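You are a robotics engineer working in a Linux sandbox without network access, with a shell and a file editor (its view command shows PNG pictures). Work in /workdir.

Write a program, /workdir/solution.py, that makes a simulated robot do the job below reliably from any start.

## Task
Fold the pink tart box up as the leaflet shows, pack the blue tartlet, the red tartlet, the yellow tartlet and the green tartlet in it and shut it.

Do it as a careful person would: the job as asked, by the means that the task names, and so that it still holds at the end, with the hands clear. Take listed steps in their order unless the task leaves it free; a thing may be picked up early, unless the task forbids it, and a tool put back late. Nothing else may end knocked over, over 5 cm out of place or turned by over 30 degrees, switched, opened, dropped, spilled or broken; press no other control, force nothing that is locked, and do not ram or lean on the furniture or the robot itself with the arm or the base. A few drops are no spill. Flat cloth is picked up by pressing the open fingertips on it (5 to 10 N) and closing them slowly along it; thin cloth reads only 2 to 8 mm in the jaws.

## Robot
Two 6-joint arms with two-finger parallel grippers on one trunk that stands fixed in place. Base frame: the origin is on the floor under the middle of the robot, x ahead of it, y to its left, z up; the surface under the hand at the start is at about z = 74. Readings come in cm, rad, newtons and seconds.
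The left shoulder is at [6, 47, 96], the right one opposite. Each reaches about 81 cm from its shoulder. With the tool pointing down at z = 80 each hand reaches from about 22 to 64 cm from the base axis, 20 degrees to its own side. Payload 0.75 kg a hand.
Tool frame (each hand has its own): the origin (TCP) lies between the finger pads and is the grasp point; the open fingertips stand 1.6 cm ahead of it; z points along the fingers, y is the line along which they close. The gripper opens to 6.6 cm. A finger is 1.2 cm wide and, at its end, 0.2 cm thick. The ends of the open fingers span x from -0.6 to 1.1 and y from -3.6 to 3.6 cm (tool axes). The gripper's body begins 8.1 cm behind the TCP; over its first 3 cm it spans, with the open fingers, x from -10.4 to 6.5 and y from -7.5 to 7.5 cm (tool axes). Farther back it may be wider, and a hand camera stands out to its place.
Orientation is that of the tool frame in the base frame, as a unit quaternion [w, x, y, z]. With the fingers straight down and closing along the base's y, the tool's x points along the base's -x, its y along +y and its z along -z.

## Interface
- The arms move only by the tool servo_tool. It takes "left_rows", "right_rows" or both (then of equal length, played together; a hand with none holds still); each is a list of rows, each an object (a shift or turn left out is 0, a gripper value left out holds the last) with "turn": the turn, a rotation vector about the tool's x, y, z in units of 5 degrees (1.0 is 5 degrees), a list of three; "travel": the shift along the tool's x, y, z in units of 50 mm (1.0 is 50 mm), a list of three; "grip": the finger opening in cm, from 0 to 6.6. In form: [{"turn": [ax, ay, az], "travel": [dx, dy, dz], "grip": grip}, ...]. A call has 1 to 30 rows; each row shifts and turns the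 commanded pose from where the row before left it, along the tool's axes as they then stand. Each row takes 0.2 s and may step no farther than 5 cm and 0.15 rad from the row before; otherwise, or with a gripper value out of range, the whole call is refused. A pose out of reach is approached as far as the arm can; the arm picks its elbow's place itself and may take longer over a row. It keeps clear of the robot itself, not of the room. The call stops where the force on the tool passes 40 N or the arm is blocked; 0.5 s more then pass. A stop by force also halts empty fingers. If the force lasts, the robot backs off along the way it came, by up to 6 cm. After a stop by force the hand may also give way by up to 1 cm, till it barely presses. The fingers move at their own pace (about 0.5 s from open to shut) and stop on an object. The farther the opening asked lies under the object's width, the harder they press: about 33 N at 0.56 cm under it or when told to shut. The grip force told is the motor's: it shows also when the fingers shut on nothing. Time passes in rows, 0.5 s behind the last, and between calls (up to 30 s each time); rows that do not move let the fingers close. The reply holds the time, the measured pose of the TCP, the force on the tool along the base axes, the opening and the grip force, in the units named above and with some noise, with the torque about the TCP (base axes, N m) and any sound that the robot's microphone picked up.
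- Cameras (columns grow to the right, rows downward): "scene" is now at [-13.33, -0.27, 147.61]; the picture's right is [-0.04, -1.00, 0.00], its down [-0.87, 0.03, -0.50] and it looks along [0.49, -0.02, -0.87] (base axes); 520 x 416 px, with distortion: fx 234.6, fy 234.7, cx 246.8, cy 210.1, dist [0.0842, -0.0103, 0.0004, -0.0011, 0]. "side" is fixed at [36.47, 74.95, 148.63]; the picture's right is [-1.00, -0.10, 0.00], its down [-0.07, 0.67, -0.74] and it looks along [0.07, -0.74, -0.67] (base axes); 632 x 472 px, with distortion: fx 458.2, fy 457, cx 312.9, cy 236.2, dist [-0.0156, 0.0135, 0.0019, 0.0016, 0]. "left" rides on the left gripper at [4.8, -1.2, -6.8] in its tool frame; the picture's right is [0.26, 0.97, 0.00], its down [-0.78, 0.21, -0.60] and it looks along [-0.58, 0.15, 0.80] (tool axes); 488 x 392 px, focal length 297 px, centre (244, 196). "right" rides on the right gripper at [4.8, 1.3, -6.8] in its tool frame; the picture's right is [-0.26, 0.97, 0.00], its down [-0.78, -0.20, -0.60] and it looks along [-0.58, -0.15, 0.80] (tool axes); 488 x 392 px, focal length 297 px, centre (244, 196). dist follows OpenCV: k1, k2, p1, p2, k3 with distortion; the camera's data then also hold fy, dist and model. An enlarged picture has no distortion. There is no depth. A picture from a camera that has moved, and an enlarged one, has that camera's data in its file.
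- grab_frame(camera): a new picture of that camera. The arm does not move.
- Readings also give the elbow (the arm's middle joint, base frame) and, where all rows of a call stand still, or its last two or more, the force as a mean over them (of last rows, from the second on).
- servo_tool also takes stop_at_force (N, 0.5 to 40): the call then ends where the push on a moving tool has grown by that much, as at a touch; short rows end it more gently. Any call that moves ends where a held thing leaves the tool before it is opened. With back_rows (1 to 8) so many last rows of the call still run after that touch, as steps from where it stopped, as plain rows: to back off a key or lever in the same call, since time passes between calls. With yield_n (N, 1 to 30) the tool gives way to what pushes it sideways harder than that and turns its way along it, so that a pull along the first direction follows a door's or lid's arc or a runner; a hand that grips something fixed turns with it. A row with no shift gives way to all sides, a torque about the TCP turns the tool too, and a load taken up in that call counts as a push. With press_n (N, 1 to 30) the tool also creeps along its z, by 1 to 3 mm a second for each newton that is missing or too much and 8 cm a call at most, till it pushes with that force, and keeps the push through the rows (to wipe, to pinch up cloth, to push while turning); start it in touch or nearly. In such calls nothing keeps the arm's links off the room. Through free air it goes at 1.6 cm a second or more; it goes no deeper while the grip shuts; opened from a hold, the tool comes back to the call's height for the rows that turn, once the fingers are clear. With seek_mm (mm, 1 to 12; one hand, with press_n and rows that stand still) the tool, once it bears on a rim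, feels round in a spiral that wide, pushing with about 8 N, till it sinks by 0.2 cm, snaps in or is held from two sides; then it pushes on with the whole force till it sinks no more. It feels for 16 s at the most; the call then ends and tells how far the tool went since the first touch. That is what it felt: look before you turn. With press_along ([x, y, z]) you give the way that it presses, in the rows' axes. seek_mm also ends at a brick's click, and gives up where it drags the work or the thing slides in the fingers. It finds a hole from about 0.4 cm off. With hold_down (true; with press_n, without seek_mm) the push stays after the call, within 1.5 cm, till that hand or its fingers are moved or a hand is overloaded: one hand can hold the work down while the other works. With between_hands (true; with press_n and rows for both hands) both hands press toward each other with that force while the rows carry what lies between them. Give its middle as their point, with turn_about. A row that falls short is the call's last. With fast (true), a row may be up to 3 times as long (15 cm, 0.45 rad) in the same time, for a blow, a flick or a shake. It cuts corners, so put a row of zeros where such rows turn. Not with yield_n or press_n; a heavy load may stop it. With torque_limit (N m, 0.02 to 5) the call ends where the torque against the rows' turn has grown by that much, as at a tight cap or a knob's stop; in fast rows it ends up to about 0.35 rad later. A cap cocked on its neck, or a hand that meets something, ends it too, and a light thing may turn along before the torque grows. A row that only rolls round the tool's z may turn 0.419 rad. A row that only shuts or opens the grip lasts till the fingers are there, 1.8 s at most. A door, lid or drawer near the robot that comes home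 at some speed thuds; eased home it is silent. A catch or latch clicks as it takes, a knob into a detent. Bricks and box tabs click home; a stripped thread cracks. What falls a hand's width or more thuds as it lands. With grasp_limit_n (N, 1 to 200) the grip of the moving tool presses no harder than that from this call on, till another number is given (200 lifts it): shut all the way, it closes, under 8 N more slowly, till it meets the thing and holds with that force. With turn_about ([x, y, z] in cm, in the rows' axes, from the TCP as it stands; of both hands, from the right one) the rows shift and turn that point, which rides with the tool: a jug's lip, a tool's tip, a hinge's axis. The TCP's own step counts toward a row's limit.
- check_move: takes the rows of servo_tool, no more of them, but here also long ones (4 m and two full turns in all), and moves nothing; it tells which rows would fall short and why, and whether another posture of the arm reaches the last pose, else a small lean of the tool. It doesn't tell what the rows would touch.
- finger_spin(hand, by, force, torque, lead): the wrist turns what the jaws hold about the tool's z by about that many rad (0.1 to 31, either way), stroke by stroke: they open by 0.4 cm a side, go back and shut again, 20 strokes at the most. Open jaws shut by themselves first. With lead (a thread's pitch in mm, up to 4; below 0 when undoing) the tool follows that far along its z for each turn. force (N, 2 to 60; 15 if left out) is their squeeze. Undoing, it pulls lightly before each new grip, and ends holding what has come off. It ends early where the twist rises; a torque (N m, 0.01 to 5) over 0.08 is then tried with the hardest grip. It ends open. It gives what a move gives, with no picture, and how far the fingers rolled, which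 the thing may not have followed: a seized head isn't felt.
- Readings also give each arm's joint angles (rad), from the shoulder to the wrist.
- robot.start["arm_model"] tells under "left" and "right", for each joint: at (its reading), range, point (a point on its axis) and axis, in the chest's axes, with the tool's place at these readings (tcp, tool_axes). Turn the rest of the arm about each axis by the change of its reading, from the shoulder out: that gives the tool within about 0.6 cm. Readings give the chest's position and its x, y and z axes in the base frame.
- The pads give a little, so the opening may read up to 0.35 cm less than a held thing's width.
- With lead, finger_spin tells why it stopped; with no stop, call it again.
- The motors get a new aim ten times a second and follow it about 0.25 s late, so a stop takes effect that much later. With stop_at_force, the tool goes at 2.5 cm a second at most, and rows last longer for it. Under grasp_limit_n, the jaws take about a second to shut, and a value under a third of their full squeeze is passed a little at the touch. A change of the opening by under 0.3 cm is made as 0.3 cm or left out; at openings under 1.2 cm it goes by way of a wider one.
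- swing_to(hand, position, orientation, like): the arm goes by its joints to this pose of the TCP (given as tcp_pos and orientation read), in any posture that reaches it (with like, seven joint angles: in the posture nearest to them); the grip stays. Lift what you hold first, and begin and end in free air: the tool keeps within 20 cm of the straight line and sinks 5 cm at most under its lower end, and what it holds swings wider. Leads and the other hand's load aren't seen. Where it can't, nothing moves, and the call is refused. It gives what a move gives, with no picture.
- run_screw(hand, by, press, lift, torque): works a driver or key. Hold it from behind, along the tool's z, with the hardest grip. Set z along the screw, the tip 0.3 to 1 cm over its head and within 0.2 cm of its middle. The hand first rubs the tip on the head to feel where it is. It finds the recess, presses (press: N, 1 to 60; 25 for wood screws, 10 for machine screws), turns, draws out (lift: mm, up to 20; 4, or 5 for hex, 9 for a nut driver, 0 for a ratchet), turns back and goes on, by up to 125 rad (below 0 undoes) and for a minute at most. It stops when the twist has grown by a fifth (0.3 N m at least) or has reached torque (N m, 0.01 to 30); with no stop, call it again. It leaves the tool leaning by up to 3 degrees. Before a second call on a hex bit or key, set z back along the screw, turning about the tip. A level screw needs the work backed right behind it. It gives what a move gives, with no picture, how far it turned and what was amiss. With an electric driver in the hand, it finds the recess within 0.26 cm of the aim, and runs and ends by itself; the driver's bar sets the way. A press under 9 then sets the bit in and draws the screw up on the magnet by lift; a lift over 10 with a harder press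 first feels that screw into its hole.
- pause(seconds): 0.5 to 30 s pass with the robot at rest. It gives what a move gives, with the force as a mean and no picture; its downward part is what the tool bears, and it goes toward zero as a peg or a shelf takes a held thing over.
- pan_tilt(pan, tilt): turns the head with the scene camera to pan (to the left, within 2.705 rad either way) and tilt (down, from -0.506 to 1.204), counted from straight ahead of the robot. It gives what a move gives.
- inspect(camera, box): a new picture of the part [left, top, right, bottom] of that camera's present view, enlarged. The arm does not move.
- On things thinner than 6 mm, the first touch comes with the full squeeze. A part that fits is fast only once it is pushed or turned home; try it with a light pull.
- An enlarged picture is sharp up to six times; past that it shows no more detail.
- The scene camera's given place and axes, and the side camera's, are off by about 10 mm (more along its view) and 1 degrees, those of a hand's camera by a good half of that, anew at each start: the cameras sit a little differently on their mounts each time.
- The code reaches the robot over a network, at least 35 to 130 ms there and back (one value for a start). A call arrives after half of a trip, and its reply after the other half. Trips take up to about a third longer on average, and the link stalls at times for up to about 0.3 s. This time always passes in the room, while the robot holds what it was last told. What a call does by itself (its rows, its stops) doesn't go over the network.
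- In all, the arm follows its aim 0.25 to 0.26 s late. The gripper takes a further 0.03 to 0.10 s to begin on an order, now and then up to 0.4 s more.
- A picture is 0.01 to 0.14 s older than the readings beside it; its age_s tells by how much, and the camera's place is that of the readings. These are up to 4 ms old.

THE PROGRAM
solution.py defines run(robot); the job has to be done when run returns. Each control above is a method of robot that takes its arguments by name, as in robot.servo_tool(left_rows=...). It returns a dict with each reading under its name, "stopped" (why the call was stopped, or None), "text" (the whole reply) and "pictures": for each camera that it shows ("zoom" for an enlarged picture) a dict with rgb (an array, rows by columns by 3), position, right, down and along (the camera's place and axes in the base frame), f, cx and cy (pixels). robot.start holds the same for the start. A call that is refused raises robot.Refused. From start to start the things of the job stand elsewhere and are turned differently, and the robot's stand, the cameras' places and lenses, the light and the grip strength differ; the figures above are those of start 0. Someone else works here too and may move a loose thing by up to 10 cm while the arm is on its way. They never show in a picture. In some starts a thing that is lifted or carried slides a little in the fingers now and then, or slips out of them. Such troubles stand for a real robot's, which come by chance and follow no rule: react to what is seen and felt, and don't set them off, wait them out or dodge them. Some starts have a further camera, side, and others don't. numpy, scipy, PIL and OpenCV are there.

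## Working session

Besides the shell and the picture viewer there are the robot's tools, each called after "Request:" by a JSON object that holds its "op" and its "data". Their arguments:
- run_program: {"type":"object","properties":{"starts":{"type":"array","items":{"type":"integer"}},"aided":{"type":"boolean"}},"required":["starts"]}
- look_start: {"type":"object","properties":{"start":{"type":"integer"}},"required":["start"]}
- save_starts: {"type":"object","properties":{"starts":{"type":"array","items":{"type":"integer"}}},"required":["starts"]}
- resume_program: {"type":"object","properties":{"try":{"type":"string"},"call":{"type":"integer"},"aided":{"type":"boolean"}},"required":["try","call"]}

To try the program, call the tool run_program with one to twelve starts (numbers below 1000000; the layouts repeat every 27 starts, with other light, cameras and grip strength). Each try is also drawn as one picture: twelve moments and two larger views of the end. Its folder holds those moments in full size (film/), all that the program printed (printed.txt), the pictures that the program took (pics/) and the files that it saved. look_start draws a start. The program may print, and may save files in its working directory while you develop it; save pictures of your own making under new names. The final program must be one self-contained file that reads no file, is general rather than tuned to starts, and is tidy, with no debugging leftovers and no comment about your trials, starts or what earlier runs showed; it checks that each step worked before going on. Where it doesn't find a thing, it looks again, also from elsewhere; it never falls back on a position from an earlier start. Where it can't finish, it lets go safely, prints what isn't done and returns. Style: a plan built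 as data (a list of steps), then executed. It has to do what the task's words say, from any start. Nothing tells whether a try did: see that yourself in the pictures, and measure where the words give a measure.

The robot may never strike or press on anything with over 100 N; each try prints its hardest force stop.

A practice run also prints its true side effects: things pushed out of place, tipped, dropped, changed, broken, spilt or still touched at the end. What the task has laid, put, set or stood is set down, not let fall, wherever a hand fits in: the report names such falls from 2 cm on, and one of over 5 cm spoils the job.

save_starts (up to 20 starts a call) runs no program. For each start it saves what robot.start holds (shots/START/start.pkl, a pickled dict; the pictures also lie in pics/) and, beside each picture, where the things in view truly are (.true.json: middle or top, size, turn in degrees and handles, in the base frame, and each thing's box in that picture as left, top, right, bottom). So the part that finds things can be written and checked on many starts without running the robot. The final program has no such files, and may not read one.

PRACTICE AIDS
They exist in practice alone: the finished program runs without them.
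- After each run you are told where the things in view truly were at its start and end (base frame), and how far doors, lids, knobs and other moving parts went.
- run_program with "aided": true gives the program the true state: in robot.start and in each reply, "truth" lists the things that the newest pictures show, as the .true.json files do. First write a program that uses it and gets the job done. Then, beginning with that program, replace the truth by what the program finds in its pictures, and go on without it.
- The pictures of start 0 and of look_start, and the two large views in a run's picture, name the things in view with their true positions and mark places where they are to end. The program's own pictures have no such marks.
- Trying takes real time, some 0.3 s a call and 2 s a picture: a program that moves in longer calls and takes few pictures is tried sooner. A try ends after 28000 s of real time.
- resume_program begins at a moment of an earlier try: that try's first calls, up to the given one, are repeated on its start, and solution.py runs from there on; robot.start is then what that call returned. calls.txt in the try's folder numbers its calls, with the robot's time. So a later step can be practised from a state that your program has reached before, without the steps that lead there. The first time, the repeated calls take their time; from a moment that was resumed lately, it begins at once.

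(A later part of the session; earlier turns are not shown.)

```bash
mkdir -p /workdir/dev && cd /workdir && cat > dev/kin.py <<'E'
import numpy as np
import cv2
from scipy.spatial.transform import Rotation

SIDE = {"left": 1.0, "right": -1.0}
UP = np.array([0.0, 0.0, 1.0])


def unit(v):
    v = np.asarray(v, float)
    return v / np.linalg.norm(v)


def rot(v):
    return cv2.Rodrigues(np.asarray(v, float))[0]


def rotvec(R):
    return Rotation.from_matrix(R).as_rotvec()


def frame(R=np.eye(3), p=(0, 0, 0)):
    T = np.eye(4)
    T[:3, :3], T[:3, 3] = R, p
    return T


def inv(T):
    return frame(T[:3, :3].T, -T[:3, :3].T @ T[:3, 3])


def apply(T, pts):
    return np.asarray(pts, float) @ T[:3, :3].T + T[:3, 3]


def wrap(a):
    return (a + np.pi) % (2 * np.pi) - np.pi


def rx(a):
    c, s = np.cos(a), np.sin(a)
    return np.array([[1, 0, 0], [0, c, -s], [0, s, c]])


def ry(a):
    c, s = np.cos(a), np.sin(a)
    return np.array([[c, 0, s], [0, 1, 0], [-s, 0, c]])


def rz(a):
    c, s = np.cos(a), np.sin(a)
    return np.array([[c, -s, 0], [s, c, 0], [0, 0, 1]])


class Kinematics:
    """Closed-form model of one arm: yaw, shoulder, elbow, forearm roll, wrist pitch, wrist roll."""
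    UPPER, BEND, FORE, HAND = 30.594, 0.1974, 30.0, 19.98
    LOW = np.array([-3.054, -1.815, 0.035, -3.054, -1.832, -3.054])
    HIGH = np.array([3.054, 1.221, 3.106, 3.054, 2.199, 3.054])

    def __init__(self, hand):
        self.s = -SIDE[hand]
        self.shoulder = np.array([6.0, 47.0 * SIDE[hand], 96.0])

    def chain(self, q):
        """Elbow, wrist and the tool's frame."""
        A = rz(self.s * q[0])
        elbow = self.shoulder + A @ ry(q[1] + self.BEND) @ [0, 0, self.UPPER]
        F = A @ ry(q[1] + q[2])
        wrist = elbow + F[:, 2] * self.FORE
        R = F @ rz(self.s * q[3]) @ ry(q[4]) @ rz(self.s * q[5])
        return elbow, wrist, frame(R, wrist + R[:, 2] * self.HAND)

    def fk(self, q):
        return self.chain(q)[2]

    def ik(self, T, near=None):
        """Joint angles for a tool frame, or None where the wrist is out of reach."""
        w = T[:3, 3] - T[:3, 2] * self.HAND - self.shoulder
        yaw, r, d = np.arctan2(w[1], w[0]), np.hypot(w[0], w[1]), np.linalg.norm(w)
        c = (d * d - self.UPPER ** 2 - self.FORE ** 2) / (2 * self.UPPER * self.FORE)
        if abs(c) > 1:
            return None
        fold = np.arccos(c)
        lean = np.arctan2(r, w[2]) - np.arctan2(self.FORE * np.sin(fold), self.UPPER + self.FORE * c)
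        q1, q2 = lean - self.BEND, fold + self.BEND
        W = (rz(yaw) @ ry(q1 + q2)).T @ T[:3, :3]
        a, b, g = np.arctan2(W[1, 2], W[0, 2]), np.arccos(np.clip(W[2, 2], -1, 1)), np.arctan2(W[2, 1], -W[2, 0])
        options = [np.array([self.s * yaw, q1, q2, self.s * a, b, self.s * g]),
                   np.array([self.s * yaw, q1, q2, self.s * wrap(a + np.pi), -b, self.s * wrap(g + np.pi)])]
        if near is None:
            return options[0]
        for o in options:
            o[:] = near + wrap(o - near)
        return min(options, key=lambda o: np.abs(o - near).sum())

    def jacobian(self, q):
        T = self.fk(q)
        J = np.zeros((6, 6))
        for j in range(6):
            U = self.fk(q + 1e-5 * np.eye(6)[j])
            D = U[:3, :3] @ T[:3, :3].T
            J[:, j] = np.r_[U[:3, 3] - T[:3, 3], D[2, 1], D[0, 2], D[1, 0]] / 1e-5
        return J


def read_pose(reply, hand):
    w, x, y, z = reply[hand + "_orientation"]
    return frame(Rotation.from_quat([x, y, z, w]).as_matrix(), reply[hand + "_tcp_pos"])


def read_joints(reply, hand):
    return np.delete(np.array(reply[hand + "_joint angles"], float), 2)
E
cat > /tmp/t.py <<'E'
import sys,pickle; sys.path.insert(0,'/workdir/dev')
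from kin import *
np.set_printoptions(precision=3,suppress=True)
for s in range(0,27,3):
    d=pickle.load(open(f'/workdir/shots/{s}/start.pkl','rb'))
    for h in SIDE:
        k=Kinematics(h); q=read_joints(d,h); T=read_pose(d,h); U=k.fk(q)
        p=d['pictures'][h]; C=frame(np.c_[p['right'],p['down'],p['along']],p['position'])
        print(s,h,U[:3,3]-T[:3,3],rotvec(U[:3,:3]@T[:3,:3].T),k.ik(T)-q,(inv(T)@C)[:3,3],rotvec((inv(T)@C)[:3,:3]))
E
python3 /tmp/t.py
```

```text
0 left [-0.046 -0.04  -0.047] [-0.     0.    -0.002] [-0.001 -0.    -0.002 -0.     0.002  0.001] [ 4.761 -1.198 -6.786] [-0.545 -0.421  1.266]
0 right [-0.039  0.062 -0.01 ] [0.001 0.001 0.002] [-0.001 -0.001  0.    -0.001 -0.     0.001] [ 4.806  1.275 -6.823] [-0.449 -0.583  1.761]
3 left [-0.009 -0.062  0.01 ] [-0.001  0.    -0.002] [-0.001 -0.001  0.002 -0.001  0.     0.001] [ 4.814 -1.226 -6.762] [-0.544 -0.417  1.265]
3 right [-0.002  0.03  -0.024] [-0.002  0.003 -0.   ] [-0.    -0.003  0.003 -0.001 -0.003 -0.   ] [ 4.772  1.245 -6.832] [-0.446 -0.58   1.759]
6 left [ 0.049 -0.009  0.002] [-0.001  0.001 -0.002] [ 0.001 -0.002  0.003 -0.001 -0.001  0.003] [ 4.668 -1.239 -6.781] [-0.541 -0.417  1.264]
6 right [-0.028  0.024 -0.014] [-0.001  0.001 -0.001] [-0.001 -0.001  0.002  0.    -0.002 -0.002] [ 4.767  1.284 -6.822] [-0.445 -0.583  1.76 ]
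9 left [ 0.065 -0.056 -0.009] [-0.002 -0.     0.   ] [ 0.001 -0.002  0.003 -0.001  0.001  0.   ] [ 4.708 -1.306 -6.764] [-0.544 -0.419  1.265]
9 right [ 0.003  0.007 -0.042] [-0.001  0.002  0.   ] [ 0.    -0.002  0.001 -0.001 -0.002  0.   ] [ 4.742  1.265 -6.783] [-0.447 -0.582  1.761]
12 left [ 0.04  -0.009  0.01 ] [ 0.001  0.    -0.002] [ 0.001 -0.001  0.003  0.    -0.002  0.003] [ 4.715 -1.302 -6.806] [-0.544 -0.419  1.265]
12 right [0.034 0.025 0.04 ] [ 0.001  0.001 -0.   ] [ 0.001 -0.001  0.003 -0.002 -0.002  0.001] [ 4.752  1.271 -6.835] [-0.447 -0.583  1.759]
15 left [ 0.059 -0.024 -0.053] [0.001 0.003 0.   ] [ 0.001 -0.004  0.004 -0.001 -0.003  0.001] [ 4.741 -1.242 -6.794] [-0.542 -0.417  1.265]
15 right [0.033 0.033 0.008] [-0.001 -0.001  0.002] [-0.001 -0.002  0.003  0.002 -0.002  0.001] [ 4.751  1.265 -6.812] [-0.447 -0.586  1.758]
18 left [ 0.059 -0.009 -0.039] [ 0.     0.001 -0.002] [ 0.001 -0.003  0.002 -0.001 -0.001  0.003] [ 4.675 -1.195 -6.803] [-0.544 -0.418  1.264]
18 right [-0.01   0.032  0.004] [-0.002  0.001  0.002] [-0.    -0.003  0.005 -0.    -0.004  0.002] [ 4.741  1.268 -6.867] [-0.448 -0.583  1.758]
21 left [ 0.053 -0.02  -0.03 ] [0.    0.002 0.001] [ 0.002 -0.003  0.003 -0.002 -0.002  0.   ] [ 4.768 -1.215 -6.779] [-0.542 -0.417  1.264]
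21 right [0.059 0.007 0.012] [0.    0.001 0.001] [ 0.001 -0.002  0.003 -0.001 -0.002  0.002] [ 4.751  1.259 -6.839] [-0.447 -0.581  1.76 ]
24 left [ 0.027 -0.06  -0.038] [0.001 0.002 0.   ] [ 0.    -0.004  0.004 -0.002 -0.002  0.   ] [ 4.729 -1.211 -6.834] [-0.543 -0.417  1.265]
24 right [ 0.023  0.    -0.018] [-0.     0.001 -0.001] [ 0.001 -0.001  0.001 -0.001 -0.001 -0.   ] [ 4.739  1.264 -6.813] [-0.447 -0.583  1.761]
```

```bash
cd /workdir && cat > dev/mk.sh <<'E'
#!/bin/bash
cd /workdir; out=""; for f in "$@"; do cat dev/$f.py; echo; echo; done > solution.py
python3 -m py_compile solution.py
E
chmod +x dev/mk.sh
cat > dev/raw.py <<'E'
import pickle
np.set_printoptions(precision=3,suppress=True,linewidth=200)
def pose(p, az, tilt, roll=0.0):
    """tool leaning by tilt from straight down toward azimuth az; roll 0: camera on the near/lower side"""
    return frame(rz(az) @ ry(np.pi - tilt) @ rz(roll), p)
class Raw:
    def __init__(s, robot):
        s.r=robot; s.last=robot.start
        s.cmd={h:read_pose(robot.start,h) for h in SIDE}
    def go(s, n=None, grip=None, **kw):
        tg={h:kw.pop(h) for h in SIDE if h in kw}
        m=1
        for h,T in tg.items():
            D=inv(s.cmd[h])@T
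            m=max(m,np.linalg.norm(D[:3,3])/2.0,np.linalg.norm(rotvec(D[:3,:3]))/0.12)
        m=int(np.ceil(max(m,n or 1)))
        rows={}
        for h,T in tg.items():
            A=s.cmd[h]; rv=rotvec(A[:3,:3].T@T[:3,:3]); P=A; rr=[]
            for i in range(1,m+1):
                N=frame(A[:3,:3]@rot(rv*i/m),A[:3,3]+(T[:3,3]-A[:3,3])*i/m)
                D=inv(P)@N; P=N
                row={'travel':(D[:3,3]/5).tolist(),'turn':(np.degrees(rotvec(D[:3,:3]))/5).tolist()}
                if grip is not None: row['grip']=grip
                rr.append(row)
            rows[h+'_rows']=rr; s.cmd[h]=T
        for i in range(0,m,30):
            s.last=s.r.servo_tool(**{k:v[i:i+30] for k,v in rows.items()},**kw)
            if s.last['stopped']: print('STOP',s.last['stopped'])
        return s.last
E
cat > dev/e1.py <<'E'
def run(robot):
    a=Raw(robot); rng=np.random.default_rng(0); log=[]; K={h:Kinematics(h) for h in SIDE}
    log.append((dict(a.cmd),{k:v for k,v in robot.start.items() if k!='pictures'}))
    for big in range(14):
        tg={}
        for h,s in SIDE.items():
            while 1:
                p=np.array([rng.uniform(25,50),s*rng.uniform(13,24),rng.uniform(84,94)])
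                sh=K[h].shoulder; az=np.arctan2(p[1]-sh[1],p[0]-sh[0])
                T=pose(p,az+rng.uniform(-.7,.7),rng.uniform(0,1.0),rng.uniform(-1,1))
                q=K[h].ik(T)
                if q is not None and q[2]>0.7 and q[4]>0.4: break
            tg[h]=T
        r=a.go(**tg); log.append((dict(a.cmd),r))
        for k in range(7):
            sc=[3,3,1.5,1.5,.6,.6,0][k]
            t2={}
            for h in SIDE:
                T=a.cmd[h].copy(); d=unit(rng.normal(size=3))*sc
                if np.dot(T[:3,3]-tg[h][:3,3],d)>0: d=-d
                T[:3,3]+=d; T[:3,:3]=T[:3,:3]@rot(rng.normal(size=3)*sc*0.02); t2[h]=T
            r=a.go(n=3,**t2); log.append((dict(a.cmd),r))
    pickle.dump(log,open('log.pkl','wb'))
E
dev/mk.sh kin raw e1
```

```text
(no output)
```

Request:
{"op": "run_program", "data": {"starts": [3,9]}}

```text
start 3: the program ran to its end; ended at 160 s after 112 calls; force stops 0; side effects: none; picture: runs/005_start3/film.png
truly, at the start (base frame, cm): pink tart box middle [45.4, -3.6, 74.1], turned 6.0 degrees; blue tartlet middle [52.4, 38.6, 75.4], turned -179.0 degrees; pink tart box inside top [45.4, -3.4, 74.3], turned 6.0 degrees; red tartlet middle [63.2, 35.9, 75.4], turned 110.0 degrees; yellow tartlet middle [67.1, -30.8, 75.4], turned -153.0 degrees; green tartlet middle [35.6, -34.9, 75.4], turned 57.0 degrees; pink tart box left lid wing middle [33.3, 17.1, 74.1], turned to 0.0 degrees (shut 90.0, open 0.0); pink tart box left front ear middle [35.7, -15.5, 74.1], turned to -0.0 degrees (shut 90.0, open 0.0); pink tart box left back ear middle [33.4, 5.9, 74.1], turned to 0.0 degrees (shut 90.0, open 0.0); pink tart box wall top middle [47.0, -17.7, 74.1], turned to -0.0 degrees (shut 90.0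, open 0.0); pink tart box inner wall middle [47.3, -20.8, 74.1], turned to -0.0 degrees (shut 90.0, open 0.0); pink tart box front wall middle [46.6, -14.5, 74.1], turned to -0.0 degrees (shut 90.0, open 0.0); pink tart box lid middle [43.1, 17.8, 74.1], turned to 0.0 degrees (shut 90.0, open 0.0); pink tart box back wall middle [44.3, 7.4, 74.1], turned to -0.0 degrees (shut 90.0, open 0.0); pink tart box left side middle [34.5, -4.8, 74.1], turned to -0.0 degrees (shut 90.0, open 0.0); pink tart box lid flap middle [42.1, 27.8, 74.1], turned to 0.0 degrees (shut 90.0, open 0.0)
truly, at the end (base frame, cm): pink tart box middle [45.4, -3.6, 74.1], turned 6.0 degrees; blue tartlet middle [52.4, 38.6, 75.4], turned -179.0 degrees; pink tart box inside top [45.4, -3.4, 74.3], turned 6.0 degrees; red tartlet middle [63.2, 35.9, 75.4], turned 110.0 degrees; yellow tartlet middle [67.1, -30.8, 75.4], turned -153.0 degrees; green tartlet middle [35.6, -34.9, 75.4], turned 57.0 degrees; pink tart box left back ear middle [33.4, 5.9, 74.1], turned to 0.0 degrees (shut 90.0, open 0.0); pink tart box left side middle [34.5, -4.8, 74.1], turned to -0.0 degrees (shut 90.0, open 0.0); pink tart box back wall middle [44.3, 7.4, 74.1], turned to -0.0 degrees (shut 90.0, open 0.0); pink tart box left lid wing middle [33.3, 17.1, 74.1], turned to 0.0 degrees (shut 90.0, open 0.0); pink tart box lid middle [43.1, 17.8, 74.1], turned to 0.0 degrees (shut 90.0, open 0.0); pink tart box left front ear middle [35.7, -15.5, 74.1], turned to -0.0 degrees (shut 90.0, open 0.0); pink tart box front wall middle [46.6, -14.5, 74.1], turned to -0.0 degrees (shut 90.0, open 0.0); pink tart box right back ear middle [55.2, 8.3, 74.1], turned to 0.0 degrees (shut 90.0, open 0.0); pink tart box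 inner wall middle [47.3, -20.8, 74.1], turned to -0.0 degrees (shut 90.0, open 0.0); pink tart box right side middle [56.4, -2.4, 74.1], turned to -0.0 degrees (shut 90.0, open 0.0)
truly, parts that move: pink tart box left lid wing turns from 90 (shut) to 0 (open) degrees: 0 at the start, 0 to 0 on the way, 0 at the end; pink tart box left front ear turns from 90 (shut) to 0 (open) degrees: -0 at the start, -0 to -0 on the way, -0 at the end; pink tart box left back ear turns from 90 (shut) to 0 (open) degrees: 0 at the start, 0 to 0 on the way, 0 at the end; pink tart box wall top turns from 90 (shut) to 0 (open) degrees: -0 at the start, -0 to -0 on the way, -0 at the end; pink tart box inner wall turns from 90 (shut) to 0 (open) degrees: -0 at the start, -0 to -0 on the way, -0 at the end; pink tart box front wall turns from 90 (shut) to 0 (open) degrees: -0 at the start, -0 to -0 on the way, -0 at the end; pink tart box lid turns from 90 (shut) to 0 (open) degrees: 0 at the start, 0 to 0 on the way, 0 at the end; pink tart box back wall turns from 90 (shut) to 0 (open) degrees: -0 at the start, -0 to -0 on the way, -0 at the end

start 9: the program ran to its end; ended at 160 s after 112 calls; force stops 0; side effects: none; picture: runs/005_start9/film.png
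truly, at the start (base frame, cm): pink tart box middle [44.7, -7.7, 74.1], turned 4.0 degrees; blue tartlet middle [33.7, 43.1, 75.4], turned 113.0 degrees; pink tart box inside top [44.7, -7.5, 74.3], turned 4.0 degrees; red tartlet middle [47.9, 47.8, 75.4], turned -178.0 degrees; yellow tartlet middle [51.0, -36.3, 75.4], turned 58.0 degrees; green tartlet middle [31.5, -30.9, 75.4], turned -36.0 degrees; pink tart box left lid wing middle [33.2, 13.3, 74.1], turned to 0.0 degrees (shut 90.0, open 0.0); pink tart box lid flap middle [42.3, 23.7, 74.1], turned to 0.0 degrees (shut 90.0, open 0.0); pink tart box lid middle [43.1, 13.7, 74.1], turned to 0.0 degrees (shut 90.0, open 0.0); pink tart box right lid wing middle [52.9, 14.8, 74.1], turned to 0.0 degrees (shut 90.0, open 0.0); pink tart box back wall middle [43.9, 3.3, 74.1], turned to -0.0 degrees (shut 90.0, open 0.0); pink tart box left back ear middle [32.9, 2.2, 74.1], turned to 0.0 degrees (shut 90.0, open 0.0); pink tart box left side middle [33.8, -8.6, 74.1], turned to -0.0 degrees (shut 90.0, open 0.0); pink tart box left front ear middle [34.6, -19.3, 74.1], turned to -0.0 degrees (shut 90.0, open 0.0); pink tart box right back ear middle [54.9, 3.9, 74.1], turned to 0.0 degrees (shut 90.0, open 0.0); pink tart box front wall middle [45.6, -18.7, 74.1], turned to -0.0 degrees (shut 90.0, open 0.0)
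truly, at the end (base frame, cm): pink tart box middle [44.7, -7.7, 74.1], turned 4.0 degrees; blue tartlet middle [33.7, 43.1, 75.4], turned 113.0 degrees; pink tart box inside top [44.7, -7.5, 74.3], turned 4.0 degrees; red tartlet middle [47.9, 47.8, 75.4], turned -178.0 degrees; yellow tartlet middle [51.0, -36.3, 75.4], turned 58.0 degrees; green tartlet middle [31.5, -30.9, 75.4], turned -36.0 degrees; pink tart box left back ear middle [32.9, 2.2, 74.1], turned to 0.0 degrees (shut 90.0, open 0.0); pink tart box left side middle [33.8, -8.6, 74.1], turned to -0.0 degrees (shut 90.0, open 0.0); pink tart box left lid wing middle [33.2, 13.3, 74.1], turned to 0.0 degrees (shut 90.0, open 0.0); pink tart box back wall middle [43.9, 3.3, 74.1], turned to -0.0 degrees (shut 90.0, open 0.0); pink tart box lid middle [43.1, 13.7, 74.1], turned to 0.0 degrees (shut 90.0, open 0.0); pink tart box left front ear middle [34.6, -19.3, 74.1], turned to -0.0 degrees (shut 90.0, open 0.0); pink tart box inner wall middle [46.1, -25.0, 74.1], turned to -0.0 degrees (shut 90.0, open 0.0); pink tart box wall top middle [45.8, -21.9, 74.1], turned to -0.0 degrees (shut 90.0, open 0.0); pink tart box front wall middle [45.6, -18.7, 74.1], turned to -0.0 degrees (shut 90.0, open 0.0); pink tart box right back ear middle [54.9, 3.9, 74.1], turned to 0.0 degrees (shut 90.0, open 0.0)
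truly, parts that move: pink tart box left lid wing turns from 90 (shut) to 0 (open) degrees: 0 at the start, 0 to 0 on the way, 0 at the end; pink tart box lid flap turns from 90 (shut) to 0 (open) degrees: 0 at the start, 0 to 0 on the way, 0 at the end; pink tart box lid turns from 90 (shut) to 0 (open) degrees: 0 at the start, 0 to 0 on the way, 0 at the end; pink tart box right lid wing turns from 90 (shut) to 0 (open) degrees: 0 at the start, 0 to 0 on the way, 0 at the end; pink tart box back wall turns from 90 (shut) to 0 (open) degrees: -0 at the start, -0 to -0 on the way, -0 at the end; pink tart box left back ear turns from 90 (shut) to 0 (open) degrees: 0 at the start, 0 to 0 on the way, 0 at the end; pink tart box left side turns from 90 (shut) to 0 (open) degrees: -0 at the start, -0 to -0 on the way, -0 at the end; pink tart box left front ear turns from 90 (shut) to 0 (open) degrees: -0 at the start, -0 to -0 on the way, -0 at the end
```

```bash
cd /workdir; ls runs/*; 
```

```text
runs/003_start3:
calls.txt
film
film.png
pics
printed.txt
solution.py

runs/004_start3:
calls.txt
film
film.png
pics
printed.txt
solution.py

runs/005_start3:
calls.txt
film
film.png
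log.pkl
pics
printed.txt
solution.py

runs/005_start9:
calls.txt
film
film.png
log.pkl
pics
printed.txt
solution.py
```

```bash
cd /workdir && cat > /tmp/t.py <<'E'
import sys,pickle; sys.path.insert(0,'/workdir/dev')
from kin import *
np.set_printoptions(precision=3,suppress=True,linewidth=200)
for run in ('005_start3','005_start9'):
  log=pickle.load(open(f'/workdir/runs/{run}/log.pkl','rb'))
  for h in SIDE:
    k=Kinematics(h)
    qm=np.array([k.ik(read_pose(r,h),read_joints(r,h)) for c,r in log]); qr=np.array([read_joints(r,h) for c,r in log])
    qc=np.array([k.ik(c[h],q) for (c,r),q in zip(log,qm)])
    e=qc-qr; dq=np.diff(qr,axis=0,prepend=qr[:1])
    if run.endswith('3') and h=='left':
        for i in range(0,34): print(i,qr[i],(dq[i]*1000).round(),(e[i]*1000).round())
    print(run,h)
    for j in range(6):
        p=dq[:,j]>0.008;m=dq[:,j]<-0.008
        print(j,'+ %.1f sd %.1f'%(e[p,j].mean()*1000,e[p,j].std()*1000),'- %.1f sd %.1f'%(e[m,j].mean()*1000,e[m,j].std()*1000), 'ik-read',((qm-qr)[:,j].mean()*1000).round(1))
E
python3 /tmp/t.py; ls -la --time-style=full-iso runs/005_start*/{log.pkl,film.png,solution.py}
```

```text
0 [0.892 0.225 1.471 0.002 1.456 0.89 ] [0. 0. 0. 0. 0. 0.] [-1. -1.  2. -1.  0.  1.]
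1 [ 0.48   0.394  2.051  1.405  0.627 -2.929] [ -412.   169.   580.  1403.  -829. -3819.] [ -5.  12. -10. -13.   5.  10.]
2 [ 0.494  0.396  2.105  1.553  0.628 -3.065] [  14.    2.   54.  148.    1. -136.] [  8.  15.  51. 102.  11. -99.]
3 [ 0.494  0.405  2.105  1.553  0.628 -3.065] [0. 9. 0. 0. 0. 0.] [ -39.  113.   -3.  207.   76. -257.]
4 [ 0.494  0.405  2.089  1.435  0.679 -2.988] [   0.    0.  -16. -118.   51.   77.] [ -39.   79.    7.  204.   51. -263.]
5 [ 0.456  0.405  2.087  1.463  0.702 -3.056] [-38.   0.  -2.  28.  23. -68.] [ -39.   88.    3.  199.   53. -255.]
6 [ 0.464  0.405  2.082  1.463  0.698 -3.037] [ 8.  0. -5.  0. -4. 19.] [ -35.   73.   13.  208.   47. -264.]
7 [ 0.464  0.403  2.073  1.471  0.698 -3.053] [  0.  -2.  -9.   8.   0. -16.] [ -38.   71.   16.  209.   57. -260.]
8 [ 0.464  0.403  2.073  1.477  0.698 -3.056] [ 0.  0.  0.  6.  0. -3.] [ -38.   71.   16.  203.   57. -257.]
9 [ 0.719  0.155  2.138  0.384  0.391 -1.154] [  255.  -248.    65. -1093.  -307.  1902.] [ 124.   46. -213. -412.  592. 1321.]
10 [ 0.757  0.119  2.054  0.218  0.564 -1.031] [  38.  -36.  -84. -166.  173.  123.] [  61.  121. -279. -190.  576. 1076.]
11 [ 0.744  0.08   2.211  0.384  0.367 -1.23 ] [ -13.  -39.  157.  166. -197. -199.] [ 154.   81. -279. -435.  639. 1377.]
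12 [ 0.761  0.082  2.164  0.321  0.394 -1.157] [ 17.   2. -47. -63.  27.  73.] [ 114.  126. -294. -354.  635. 1260.]
13 [ 0.766  0.115  2.173  0.353  0.337 -1.141] [  5.  33.   9.  32. -57.  16.] [ 125.  106. -267. -406.  645. 1316.]
14 [ 0.766  0.138  2.171  0.356  0.325 -1.134] [  0.  23.  -2.   3. -12.   7.] [ 120.   95. -260. -410.  642. 1324.]
15 [ 0.752  0.138  2.173  0.447  0.332 -1.225] [-14.   0.   2.  91.   7. -91.] [ 133.   66. -241. -491.  617. 1411.]
16 [ 0.75   0.138  2.173  0.447  0.333 -1.227] [-2.  0.  0.  0.  1. -2.] [ 135.   66. -241. -491.  616. 1413.]
17 [ 0.464  0.101  2.269  1.044  0.745 -1.806] [-286.  -37.   96.  597.  412. -579.] [ 361. -181.  -38. -717.  -60. 1890.]
18 [ 0.354  0.103  2.293  1.134  0.777 -2.164] [-110.    2.   24.   90.   32. -358.] [ 458. -292.   62. -850. -155. 2085.]
19 [ 0.401  0.147  2.271  1.262  0.724 -2.145] [ 47.  44. -22. 128. -53.  19.] [  399.  -257.    55. -1062.  -191.  2206.]
20 [ 0.41   0.134  2.314  1.267  0.693 -2.133] [  9. -13.  43.   5. -31.  12.] [  441.  -262.     1. -1124.  -111.  2307.]
21 [ 0.424  0.065  2.321  1.183  0.665 -2.042] [ 14. -69.   7. -84. -28.  91.] [  435.  -204.   -63. -1094.    13.  2246.]
22 [ 0.421  0.059  2.342  1.203  0.668 -2.07 ] [ -3.  -6.  21.  20.   3. -28.] [  453.  -209.   -69. -1110.    -4.  2287.]
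23 [ 0.407  0.052  2.374  1.258  0.67  -2.157] [-14.  -7.  32.  55.   2. -87.] [  495.  -221.   -80. -1201.   -24.  2411.]
24 [ 0.407  0.052  2.374  1.258  0.672 -2.157] [0. 0. 0. 0. 2. 0.] [  495.  -221.   -80. -1201.   -26.  2411.]
25 [ 0.714  0.157  2.293  1.941  0.41  -2.677] [ 307.  105.  -81.  683. -262. -520.] [ 229.   14. -227.  836. -942.   79.]
26 [ 0.712  0.25   2.208  2.039  0.445 -2.81 ] [  -2.   93.  -85.   98.   35. -133.] [ 186.  -21. -127.  614. -859.  255.]
27 [ 0.656  0.265  2.251  2.115  0.492 -2.848] [-56.  15.  43.  76.  47. -38.] [ 265.  -95.  -69.  465. -902.  479.]
28 [ 0.702  0.272  2.222  2.077  0.419 -2.779] [ 46.   7. -29. -38. -73.  69.] [ 211.  -43. -118.  611. -872.  293.]
29 [ 0.77   0.274  2.192  2.091  0.307 -2.735] [  68.    2.  -30.   14. -112.   44.] [ 151.    4. -190.  643. -862.  207.]
30 [ 0.771  0.271  2.206  2.149  0.304 -2.789] [  1.  -3.  14.  58.  -3. -54.] [ 163.   -9. -195.  568. -877.  293.]
31 [ 0.771  0.251  2.22   2.11   0.304 -2.761] [  0. -20.  14. -39.   0.  28.] [ 171.    1. -210.  626. -887.  240.]
32 [ 0.771  0.25   2.222  2.108  0.304 -2.761] [ 0. -1.  2. -2.  0.  0.] [ 171.    2. -212.  628. -887.  240.]
33 [ 0.649  0.271  2.279  2.201  0.572 -3.054] [-122.   21.   57.   93.  268. -293.] [ 222. -172.  401. 1261.   36. -658.]
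005_start3 left
0 + 106.0 sd 181.5 - 128.9 sd 200.3 ik-read -0.1
1 + -129.5 sd 119.0 - -183.0 sd 112.7 ik-read -1.5
2 + 241.1 sd 261.0 - 283.2 sd 272.5 ik-read 2.1
3 + -42.1 sd 787.3 - 47.3 sd 809.6 ik-read 1.3
4 + -82.4 sd 305.0 - -127.5 sd 372.6 ik-read 0.3
5 + 587.0 sd 838.4 - 476.8 sd 850.4 ik-read -0.6
005_start3 right
0 + 379.2 sd 290.0 - 433.5 sd 309.4 ik-read -0.2
1 + -122.0 sd 155.8 - -98.5 sd 207.4 ik-read -1.5
2 + 198.5 sd 347.3 - 287.3 sd 354.6 ik-read 1.8
3 + 576.5 sd 605.6 - 577.9 sd 597.6 ik-read 1.3
4 + -497.8 sd 550.2 - -267.9 sd 498.9 ik-read -0.1
5 + 981.1 sd 619.6 - 1251.6 sd 634.2 ik-read -0.5
005_start9 left
0 + 95.1 sd 197.8 - 115.6 sd 225.6 ik-read -0.1
1 + -193.5 sd 148.6 - -202.3 sd 144.0 ik-read -1.4
2 + 248.7 sd 261.4 - 287.8 sd 278.3 ik-read 1.8
3 + -128.4 sd 862.5 - -67.8 sd 853.2 ik-read 1.1
4 + -88.6 sd 308.9 - -165.3 sd 404.2 ik-read 0.3
5 + 743.0 sd 849.3 - 639.9 sd 845.3 ik-read -0.7
005_start9 right
0 + 317.0 sd 258.4 - 417.6 sd 311.4 ik-read -0.1
1 + -127.2 sd 147.3 - -115.9 sd 199.4 ik-read -1.6
2 + 129.7 sd 336.5 - 210.1 sd 343.3 ik-read 1.9
3 + 797.5 sd 635.2 - 729.5 sd 576.1 ik-read 2.4
4 + -512.7 sd 526.6 - -403.7 sd 470.5 ik-read -0.0
5 + 874.9 sd 562.8 - 1010.7 sd 618.0 ik-read -1.6
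-rw-r--r-- 1 agent agent 1088349 1970-01-01 00:00:00.000000000 +0000 runs/005_start3/film.png
-rw-r--r-- 1 agent agent  279323 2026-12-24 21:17:49.931179074 +0000 runs/005_start3/log.pkl
-rw-r--r-- 1 agent agent    6028 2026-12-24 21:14:18.618978959 +0000 runs/005_start3/solution.py
-rw-r--r-- 1 agent agent 1095372 1970-01-01 00:00:00.000000000 +0000 runs/005_start9/film.png
-rw-r--r-- 1 agent agent  279229 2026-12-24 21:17:49.733501135 +0000 runs/005_start9/log.pkl
-rw-r--r-- 1 agent agent    6028 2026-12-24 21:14:20.509158798 +0000 runs/005_start9/solution.py
```

```bash
cd /workdir && cat > dev/raw.py <<'E'
import pickle
np.set_printoptions(precision=3,suppress=True,linewidth=200)
def pose(p, az, tilt, roll=0.0):
    return frame(rz(az) @ ry(np.pi - tilt) @ rz(roll), p)
class Raw:
    def __init__(s, robot):
        s.r=robot; s.last=robot.start; s.K={h:Kinematics(h) for h in SIDE}
        s.cmd={h:read_pose(robot.start,h) for h in SIDE}
        s.q={h:s.K[h].ik(s.cmd[h],read_joints(robot.start,h)) for h in SIDE}
    def goq(s, n=1, grip=None, **kw):
        tg={h:kw.pop(h) for h in SIDE if h in kw}
        m=n
        while True:
            rows={}; ok=True
            for h,q in tg.items():
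                P=s.cmd[h]; rr=[]
                for i in range(1,m+1):
                    N=s.K[h].fk(s.q[h]+(q-s.q[h])*i/m)
                    D=inv(P)@N; P=N
                    if np.linalg.norm(D[:3,3])>3 or np.linalg.norm(rotvec(D[:3,:3]))>.14 or np.abs(q-s.q[h]).max()/m>.2: ok=False
                    row={'travel':(D[:3,3]/5).tolist(),'turn':(np.degrees(rotvec(D[:3,:3]))/5).tolist()}
                    if grip is not None: row['grip']=grip
                    rr.append(row)
                rows[h+'_rows']=rr
            if ok: break
            m+=1
        for h,q in tg.items(): s.q[h]=q; s.cmd[h]=s.K[h].fk(q)
        for i in range(0,m,30):
            s.last=s.r.servo_tool(**{k:v[i:i+30] for k,v in rows.items()},**kw)
            if s.last['stopped']: print('STOP',s.last['stopped'])
        return s.last
E
cat > dev/e1.py <<'E'
def run(robot):
    a=Raw(robot); rng=np.random.default_rng(int(robot.start['left_tcp_pos'][0]*100)); log=[]; K=a.K
    def rec(r,pics=False):
        P={}
        if pics:
            for h in SIDE: P[h]=robot.grab_frame(camera=h)['pictures'][h]
        log.append((dict(a.q),{k:v for k,v in r.items() if k!='pictures'},P))
    rec(robot.start); log[0][2].update(robot.start['pictures'])
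    c=np.array([t for t in robot.start['truth'] if t['name']=='pink tart box'][0]['centre'])
    for big in range(10):
        tg={}
        for h,s in SIDE.items():
            while 1:
                p=np.array([c[0]+rng.uniform(-14,2),s*rng.uniform(11,20),rng.uniform(82,93)])
                sh=K[h].shoulder; az=np.arctan2(p[1]-sh[1],p[0]-sh[0])
                T=pose(p,az+rng.uniform(-.5,.5),rng.uniform(0,.7),rng.uniform(-.6,.6))
                q=K[h].ik(T)
                if q is not None and q[2]>0.7 and q[4]>0.5 and abs(q[5])<2: break
            tg[h]=q
        r=a.goq(**tg); rec(r,True)
        for k in range(5):
            sc=[.06,.06,.04,.03,0][k]
            r=a.goq(n=[2,5,3,3,3][k],**{h:tg[h]+rng.uniform(-1,1,6)*sc if sc else a.q[h] for h in SIDE}); rec(r,k==1)
    pickle.dump(log,open('log.pkl','wb'))
E
dev/mk.sh kin raw e1
```

```text
(no output)
```

Request:
{"op": "run_program", "data": {"starts": [3,25,24], "aided": true}}

```text
start 3: the program ran to its end; ended at 86 s after 100 calls; force stops 0; side effects: none; picture: runs/006_start3/film.png
truly, at the start (base frame, cm): pink tart box middle [45.4, -3.6, 74.1], turned 6.0 degrees; blue tartlet middle [52.4, 38.6, 75.4], turned -179.0 degrees; pink tart box inside top [45.4, -3.4, 74.3], turned 6.0 degrees; red tartlet middle [63.2, 35.9, 75.4], turned 110.0 degrees; yellow tartlet middle [67.1, -30.8, 75.4], turned -153.0 degrees; green tartlet middle [35.6, -34.9, 75.4], turned 57.0 degrees; pink tart box left lid wing middle [33.3, 17.1, 74.1], turned to 0.0 degrees (shut 90.0, open 0.0); pink tart box left front ear middle [35.7, -15.5, 74.1], turned to -0.0 degrees (shut 90.0, open 0.0); pink tart box left back ear middle [33.4, 5.9, 74.1], turned to 0.0 degrees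 (shut 90.0, open 0.0); pink tart box wall top middle [47.0, -17.7, 74.1], turned to -0.0 degrees (shut 90.0, open 0.0); pink tart box inner wall middle [47.3, -20.8, 74.1], turned to -0.0 degrees (shut 90.0, open 0.0); pink tart box front wall middle [46.6, -14.5, 74.1], turned to -0.0 degrees (shut 90.0, open 0.0); pink tart box lid middle [43.1, 17.8, 74.1], turned to 0.0 degrees (shut 90.0, open 0.0); pink tart box back wall middle [44.3, 7.4, 74.1], turned to -0.0 degrees (shut 90.0, open 0.0); pink tart box left side middle [34.5, -4.8, 74.1], turned to -0.0 degrees (shut 90.0, open 0.0); pink tart box lid flap middle [42.1, 27.8, 74.1], turned to 0.0 degrees (shut 90.0, open 0.0)
truly, at the end (base frame, cm): pink tart box middle [45.4, -3.6, 74.1], turned 6.0 degrees; blue tartlet middle [52.4, 38.6, 75.4], turned -179.0 degrees; pink tart box inside top [45.4, -3.4, 74.3], turned 6.0 degrees; red tartlet middle [63.2, 35.9, 75.4], turned 110.0 degrees; yellow tartlet middle [67.1, -30.8, 75.4], turned -153.0 degrees; green tartlet middle [35.6, -34.9, 75.4], turned 57.0 degrees; pink tart box left front ear middle [35.7, -15.5, 74.1], turned to -0.0 degrees (shut 90.0, open 0.0); pink tart box left side middle [34.5, -4.8, 74.1], turned to -0.0 degrees (shut 90.0, open 0.0); pink tart box front wall middle [46.6, -14.5, 74.1], turned to -0.0 degrees (shut 90.0, open 0.0); pink tart box wall top middle [47.0, -17.7, 74.1], turned to -0.0 degrees (shut 90.0, open 0.0); pink tart box lid middle [43.1, 17.8, 74.1], turned to 0.0 degrees (shut 90.0, open 0.0); pink tart box inner wall middle [47.3, -20.8, 74.1], turned to -0.0 degrees (shut 90.0, open 0.0); pink tart box left lid wing middle [33.3, 17.1, 74.1], turned to 0.0 degrees (shut 90.0, open 0.0); pink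 tart box back wall middle [44.3, 7.4, 74.1], turned to -0.0 degrees (shut 90.0, open 0.0); pink tart box left back ear middle [33.4, 5.9, 74.1], turned to 0.0 degrees (shut 90.0, open 0.0); pink tart box lid flap middle [42.1, 27.8, 74.1], turned to 0.0 degrees (shut 90.0, open 0.0)
truly, parts that move: pink tart box left lid wing turns from 90 (shut) to 0 (open) degrees: 0 at the start, 0 to 0 on the way, 0 at the end; pink tart box left front ear turns from 90 (shut) to 0 (open) degrees: -0 at the start, -0 to -0 on the way, -0 at the end; pink tart box left back ear turns from 90 (shut) to 0 (open) degrees: 0 at the start, 0 to 0 on the way, 0 at the end; pink tart box wall top turns from 90 (shut) to 0 (open) degrees: -0 at the start, -0 to -0 on the way, -0 at the end; pink tart box inner wall turns from 90 (shut) to 0 (open) degrees: -0 at the start, -0 to -0 on the way, -0 at the end; pink tart box front wall turns from 90 (shut) to 0 (open) degrees: -0 at the start, -0 to -0 on the way, -0 at the end; pink tart box lid turns from 90 (shut) to 0 (open) degrees: 0 at the start, 0 to 0 on the way, 0 at the end; pink tart box back wall turns from 90 (shut) to 0 (open) degrees: -0 at the start, -0 to -0 on the way, -0 at the end

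start 25: the program ran to its end; ended at 87 s after 100 calls; force stops 0; side effects: none; picture: runs/006_start25/film.png
truly, at the start (base frame, cm): pink tart box middle [37.1, -6.0, 74.1], turned 5.0 degrees; blue tartlet middle [40.7, 36.2, 75.4], turned -72.0 degrees; pink tart box inside top [37.1, -5.8, 74.3], turned 5.0 degrees; red tartlet middle [49.4, 30.6, 75.4], turned 43.0 degrees; yellow tartlet middle [31.8, -40.3, 75.4], turned 9.0 degrees; green tartlet middle [42.1, -41.3, 75.4], turned -137.0 degrees; pink tart box back wall middle [36.1, 5.0, 74.1], turned to -0.0 degrees (shut 90.0, open 0.0); pink tart box lid middle [35.2, 15.5, 74.1], turned to 0.0 degrees (shut 90.0, open 0.0); pink tart box left back ear middle [25.2, 3.8, 74.1], turned to 0.0 degrees (shut 90.0, open 0.0); pink tart box right back ear middle [47.1, 5.7, 74.1], turned to 0.0 degrees (shut 90.0, open 0.0); pink tart box left lid wing middle [25.3, 15.0, 74.1], turned to 0.0 degrees (shut 90.0, open 0.0); pink tart box right lid wing middle [45.1, 16.7, 74.1], turned to 0.0 degrees (shut 90.0, open 0.0); pink tart box left side middle [26.1, -6.9, 74.1], turned to -0.0 degrees (shut 90.0, open 0.0); pink tart box left front ear middle [27.1, -17.6, 74.1], turned to -0.0 degrees (shut 90.0, open 0.0); pink tart box front wall middle [38.0, -17.0, 74.1], turned to -0.0 degrees (shut 90.0, open 0.0); pink tart box wall top middle [38.3, -20.1, 74.1], turned to -0.0 degrees (shut 90.0, open 0.0)
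truly, at the end (base frame, cm): pink tart box middle [37.1, -6.0, 74.1], turned 5.0 degrees; blue tartlet middle [40.7, 36.2, 75.4], turned -72.0 degrees; pink tart box inside top [37.1, -5.8, 74.3], turned 5.0 degrees; red tartlet middle [49.4, 30.6, 75.4], turned 43.0 degrees; yellow tartlet middle [31.8, -40.3, 75.4], turned 9.0 degrees; green tartlet middle [42.1, -41.3, 75.4], turned -137.0 degrees; pink tart box front wall middle [38.0, -17.0, 74.1], turned to -0.0 degrees (shut 90.0, open 0.0); pink tart box left front ear middle [27.1, -17.6, 74.1], turned to -0.0 degrees (shut 90.0, open 0.0); pink tart box left lid wing middle [25.3, 15.0, 74.1], turned to 0.0 degrees (shut 90.0, open 0.0); pink tart box lid middle [35.2, 15.5, 74.1], turned to 0.0 degrees (shut 90.0, open 0.0); pink tart box wall top middle [38.3, -20.1, 74.1], turned to -0.0 degrees (shut 90.0, open 0.0); pink tart box left side middle [26.1, -6.9, 74.1], turned to -0.0 degrees (shut 90.0, open 0.0); pink tart box inner wall middle [38.6, -23.3, 74.1], turned to -0.0 degrees (shut 90.0, open 0.0); pink tart box left back ear middle [25.2, 3.8, 74.1], turned to 0.0 degrees (shut 90.0, open 0.0); pink tart box back wall middle [36.1, 5.0, 74.1], turned to -0.0 degrees (shut 90.0, open 0.0); pink tart box lid flap middle [34.3, 25.5, 74.1], turned to 0.0 degrees (shut 90.0, open 0.0)
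truly, parts that move: pink tart box back wall turns from 90 (shut) to 0 (open) degrees: -0 at the start, -0 to -0 on the way, -0 at the end; pink tart box lid turns from 90 (shut) to 0 (open) degrees: 0 at the start, 0 to 0 on the way, 0 at the end; pink tart box left back ear turns from 90 (shut) to 0 (open) degrees: 0 at the start, 0 to 0 on the way, 0 at the end; pink tart box right back ear turns from 90 (shut) to 0 (open) degrees: 0 at the start, 0 to 0 on the way, 0 at the end; pink tart box left lid wing turns from 90 (shut) to 0 (open) degrees: 0 at the start, 0 to 0 on the way, 0 at the end; pink tart box right lid wing turns from 90 (shut) to 0 (open) degrees: 0 at the start, 0 to 0 on the way, 0 at the end; pink tart box left side turns from 90 (shut) to 0 (open) degrees: -0 at the start, -0 to -0 on the way, -0 at the end; pink tart box left front ear turns from 90 (shut) to 0 (open) degrees: -0 at the start, -0 to -0 on the way, -0 at the end

start 24: the program ran to its end; ended at 89 s after 100 calls; force stops 0; side effects: none; picture: runs/006_start24/film.png
truly, at the start (base frame, cm): pink tart box middle [41.1, -7.4, 74.1], turned -7.0 degrees; blue tartlet middle [54.7, 37.9, 75.4], turned -136.0 degrees; pink tart box inside top [41.1, -7.2, 74.3], turned -7.0 degrees; red tartlet middle [31.7, 29.9, 75.4], turned -167.0 degrees; yellow tartlet middle [38.2, -37.0, 75.4], turned 125.0 degrees; green tartlet middle [56.9, -28.3, 75.4], turned -146.0 degrees; pink tart box wall top middle [39.2, -21.5, 74.1], turned to -0.0 degrees (shut 90.0, open 0.0); pink tart box inner wall middle [38.8, -24.6, 74.1], turned to -0.0 degrees (shut 90.0, open 0.0); pink tart box front wall middle [39.7, -18.4, 74.1], turned to -0.0 degrees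 (shut 90.0, open 0.0); pink tart box left front ear middle [28.8, -16.7, 74.1], turned to -0.0 degrees (shut 90.0, open 0.0); pink tart box left lid wing middle [34.1, 15.5, 74.1], turned to 0.0 degrees (shut 90.0, open 0.0); pink tart box left back ear middle [31.6, 4.7, 74.1], turned to 0.0 degrees (shut 90.0, open 0.0); pink tart box right front ear middle [50.6, -19.5, 74.1], turned to -0.0 degrees (shut 90.0, open 0.0); pink tart box lid middle [43.9, 13.9, 74.1], turned to 0.0 degrees (shut 90.0, open 0.0); pink tart box left side middle [30.2, -6.0, 74.1], turned to -0.0 degrees (shut 90.0, open 0.0); pink tart box back wall middle [42.5, 3.5, 74.1], turned to -0.0 degrees (shut 90.0, open 0.0)
truly, at the end (base frame, cm): pink tart box middle [41.1, -7.4, 74.1], turned -7.0 degrees; blue tartlet middle [54.7, 37.9, 75.4], turned -136.0 degrees; pink tart box inside top [41.1, -7.2, 74.3], turned -7.0 degrees; red tartlet middle [31.7, 29.9, 75.4], turned -167.0 degrees; yellow tartlet middle [38.2, -37.0, 75.4], turned 125.0 degrees; green tartlet middle [56.9, -28.3, 75.4], turned -146.0 degrees; pink tart box front wall middle [39.7, -18.4, 74.1], turned to -0.0 degrees (shut 90.0, open 0.0); pink tart box wall top middle [39.2, -21.5, 74.1], turned to -0.0 degrees (shut 90.0, open 0.0); pink tart box left side middle [30.2, -6.0, 74.1], turned to -0.0 degrees (shut 90.0, open 0.0); pink tart box left front ear middle [28.8, -16.7, 74.1], turned to -0.0 degrees (shut 90.0, open 0.0); pink tart box lid middle [43.9, 13.9, 74.1], turned to 0.0 degrees (shut 90.0, open 0.0); pink tart box inner wall middle [38.8, -24.6, 74.1], turned to -0.0 degrees (shut 90.0, open 0.0); pink tart box left lid wing middle [34.1, 15.5, 74.1], turned to 0.0 degrees (shut 90.0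, open 0.0); pink tart box back wall middle [42.5, 3.5, 74.1], turned to -0.0 degrees (shut 90.0, open 0.0); pink tart box right side middle [52.0, -8.8, 74.1], turned to -0.0 degrees (shut 90.0, open 0.0); pink tart box left back ear middle [31.6, 4.7, 74.1], turned to 0.0 degrees (shut 90.0, open 0.0)
truly, parts that move: pink tart box wall top turns from 90 (shut) to 0 (open) degrees: -0 at the start, -0 to -0 on the way, -0 at the end; pink tart box inner wall turns from 90 (shut) to 0 (open) degrees: -0 at the start, -0 to -0 on the way, -0 at the end; pink tart box front wall turns from 90 (shut) to 0 (open) degrees: -0 at the start, -0 to -0 on the way, -0 at the end; pink tart box left front ear turns from 90 (shut) to 0 (open) degrees: -0 at the start, -0 to -0 on the way, -0 at the end; pink tart box left lid wing turns from 90 (shut) to 0 (open) degrees: 0 at the start, 0 to 0 on the way, 0 at the end; pink tart box left back ear turns from 90 (shut) to 0 (open) degrees: 0 at the start, 0 to 0 on the way, 0 at the end; pink tart box right front ear turns from 90 (shut) to 0 (open) degrees: -0 at the start, -0 to -0 on the way, -0 at the end; pink tart box lid turns from 90 (shut) to 0 (open) degrees: 0 at the start, 0 to 0 on the way, 0 at the end
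```

```bash
cd /workdir; cat > /tmp/t.py <<'E'
import sys,pickle,glob; sys.path.insert(0,'/workdir/dev')
from kin import *
np.set_printoptions(precision=3,suppress=True,linewidth=200)
for run in sorted(glob.glob('/workdir/runs/006*')):
  log=pickle.load(open(f'{run}/log.pkl','rb'))
  for h in SIDE:
    k=Kinematics(h)
    qr=np.array([k.ik(read_pose(r,h),read_joints(r,h)) for c,r,_ in log])
    qc=np.array([c[h] for c,r,_ in log])
    e=qc-qr; dq=np.diff(qr,axis=0,prepend=qr[:1])
    if run.endswith('3') and h=='left':
        for i in range(0,20): print(i,qr[i].round(1),(dq[i]*1000).round(),(e[i]*1000).round())
    print(run,h)
    print(' | '.join('%d: %.0f(%.0f) %.0f(%.0f)'%(j,e[dq[:,j]>.008,j].mean()*1000,e[dq[:,j]>.008,j].std()*1000,e[dq[:,j]<-.008,j].mean()*1000,e[dq[:,j]<-.008,j].std()*1000) for j in range(6)))
E
python3 /tmp/t.py
```

```text
/workdir/runs/006_start24 left
0: 4(2) -2(2) | 1: 14(3) -22(2) | 2: 11(3) -8(4) | 3: -0(5) -8(6) | 4: -0(4) -9(4) | 5: 6(6) -1(6)
/workdir/runs/006_start24 right
0: 2(2) -3(2) | 1: 11(3) -23(4) | 2: 11(4) -8(4) | 3: 5(5) 0(5) | 4: 2(3) -9(5) | 5: -2(6) -5(7)
/workdir/runs/006_start25 left
0: 3(2) -3(2) | 1: 18(2) -14(2) | 2: 4(3) -12(3) | 3: 4(8) -5(6) | 4: 7(3) -2(4) | 5: 4(8) -2(6)
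/workdir/runs/006_start25 right
0: 3(1) -3(2) | 1: 13(2) -21(4) | 2: 9(2) -7(3) | 3: 5(3) -1(5) | 4: 3(3) -8(3) | 5: 1(5) -6(3)
0 [0.9 0.2 1.5 0.  1.5 0.9] [0. 0. 0. 0. 0. 0.] [0. 0. 0. 0. 0. 0.]
1 [ 0.9  0.2  1.9 -0.2  0.8  0.3] [  28.  -17.  410. -221. -640. -624.] [  3. -23.  15.  -1. -16.  -7.]
2 [ 0.9  0.2  1.9 -0.2  0.8  0.3] [ -8.  13.   3.  -7. -60.  -4.] [ -0.  15.  -3. -10.  -5.  10.]
3 [ 0.9  0.2  1.9 -0.2  0.8  0.3] [-25.   1. -13.  56.  43.  47.] [ -1. -20.  -7.   0.   4.   5.]
4 [ 0.9  0.2  1.9 -0.2  0.8  0.3] [ 60.  -2.  33. -59.   5.  -0.] [ -3. -20.  11.   5.  -1. -15.]
5 [ 0.9  0.2  1.9 -0.2  0.8  0.3] [ -2.  -6.  -6.  32.  -0. -23.] [ -6. -21.  -9.   4.   2.  -8.]
6 [ 0.9  0.2  1.9 -0.2  0.8  0.3] [ 0.  1. -4. -1.  2.  0.] [ -6. -22.  -5.   5.   0.  -8.]
7 [ 0.8  0.2  1.9 -0.2  0.6 -0.1] [-160.    6.  -24.  -38. -243. -433.] [ -2.  15. -16.  -9.  -0.  -1.]
8 [ 0.8  0.2  1.9 -0.2  0.5 -0.1] [ 23.   1.  -1.  -9. -33.  44.] [ 6. -1. -7. -3. -4. 11.]
9 [ 0.8  0.2  1.9 -0.2  0.5 -0.2] [-52.  -1.  37.  -3.   9. -75.] [ -1.  -9.   1. -12.   5.   3.]
10 [ 0.8  0.3  1.9 -0.2  0.6 -0.2] [  4.  42. -53.  27.  56.  18.] [ 2. 11. -7. -1.  3.  4.]
11 [ 0.8  0.2  1.8 -0.2  0.6 -0.2] [ 19. -22.  -8.   2.  -0.  -3.] [ -2. -22.  -2.  -5. -12.  -1.]
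12 [ 0.8  0.2  1.8 -0.2  0.6 -0.2] [ 1. -2.  0. -0. -2.  2.] [ -2. -20.  -2.  -5. -10.  -3.]
13 [ 0.8  0.3  1.8 -0.4  0.6  0.7] [  56.   99.    4. -178.    5.  844.] [ 2.  9.  9. -9.  3.  6.]
14 [ 0.8  0.4  1.9 -0.4  0.6  0.7] [-11.  61.  20.  -6.  38.   3.] [-6.  8. 16. -7. -2. -1.]
15 [ 0.8  0.4  1.9 -0.4  0.6  0.7] [-27.   0.  11. -31.  -3.  40.] [-3.  4.  9. -8.  4.  3.]
16 [ 0.8  0.4  1.9 -0.4  0.6  0.7] [ 30.  -3.   5.   8. -20. -54.] [  5. -20.  -1. -12.  -2.   8.]
17 [ 0.8  0.4  1.9 -0.4  0.6  0.7] [ 22. -19.  -4.   5. -20.  -1.] [  0. -25.  -2.  -5.  -7.  -3.]
18 [ 0.8  0.4  1.9 -0.4  0.6  0.7] [ 0. -3. -1. -2. -4. -1.] [  0. -22.  -2.  -3.  -3.  -2.]
19 [ 0.9  0.4  1.9 -0.1  0.8  0.7] [ 87. -17.  18. 312. 168.  69.] [  1. -19.   4.   4.  11.   5.]
/workdir/runs/006_start3 left
0: 2(3) -3(2) | 1: 12(3) -21(5) | 2: 8(4) -5(4) | 3: -0(4) -7(5) | 4: 3(4) -8(5) | 5: 8(6) -1(6)
/workdir/runs/006_start3 right
0: 3(3) -4(3) | 1: 11(4) -26(3) | 2: 8(3) -5(4) | 3: 2(5) -3(4) | 4: 1(3) -8(4) | 5: 4(7) -3(4)
```

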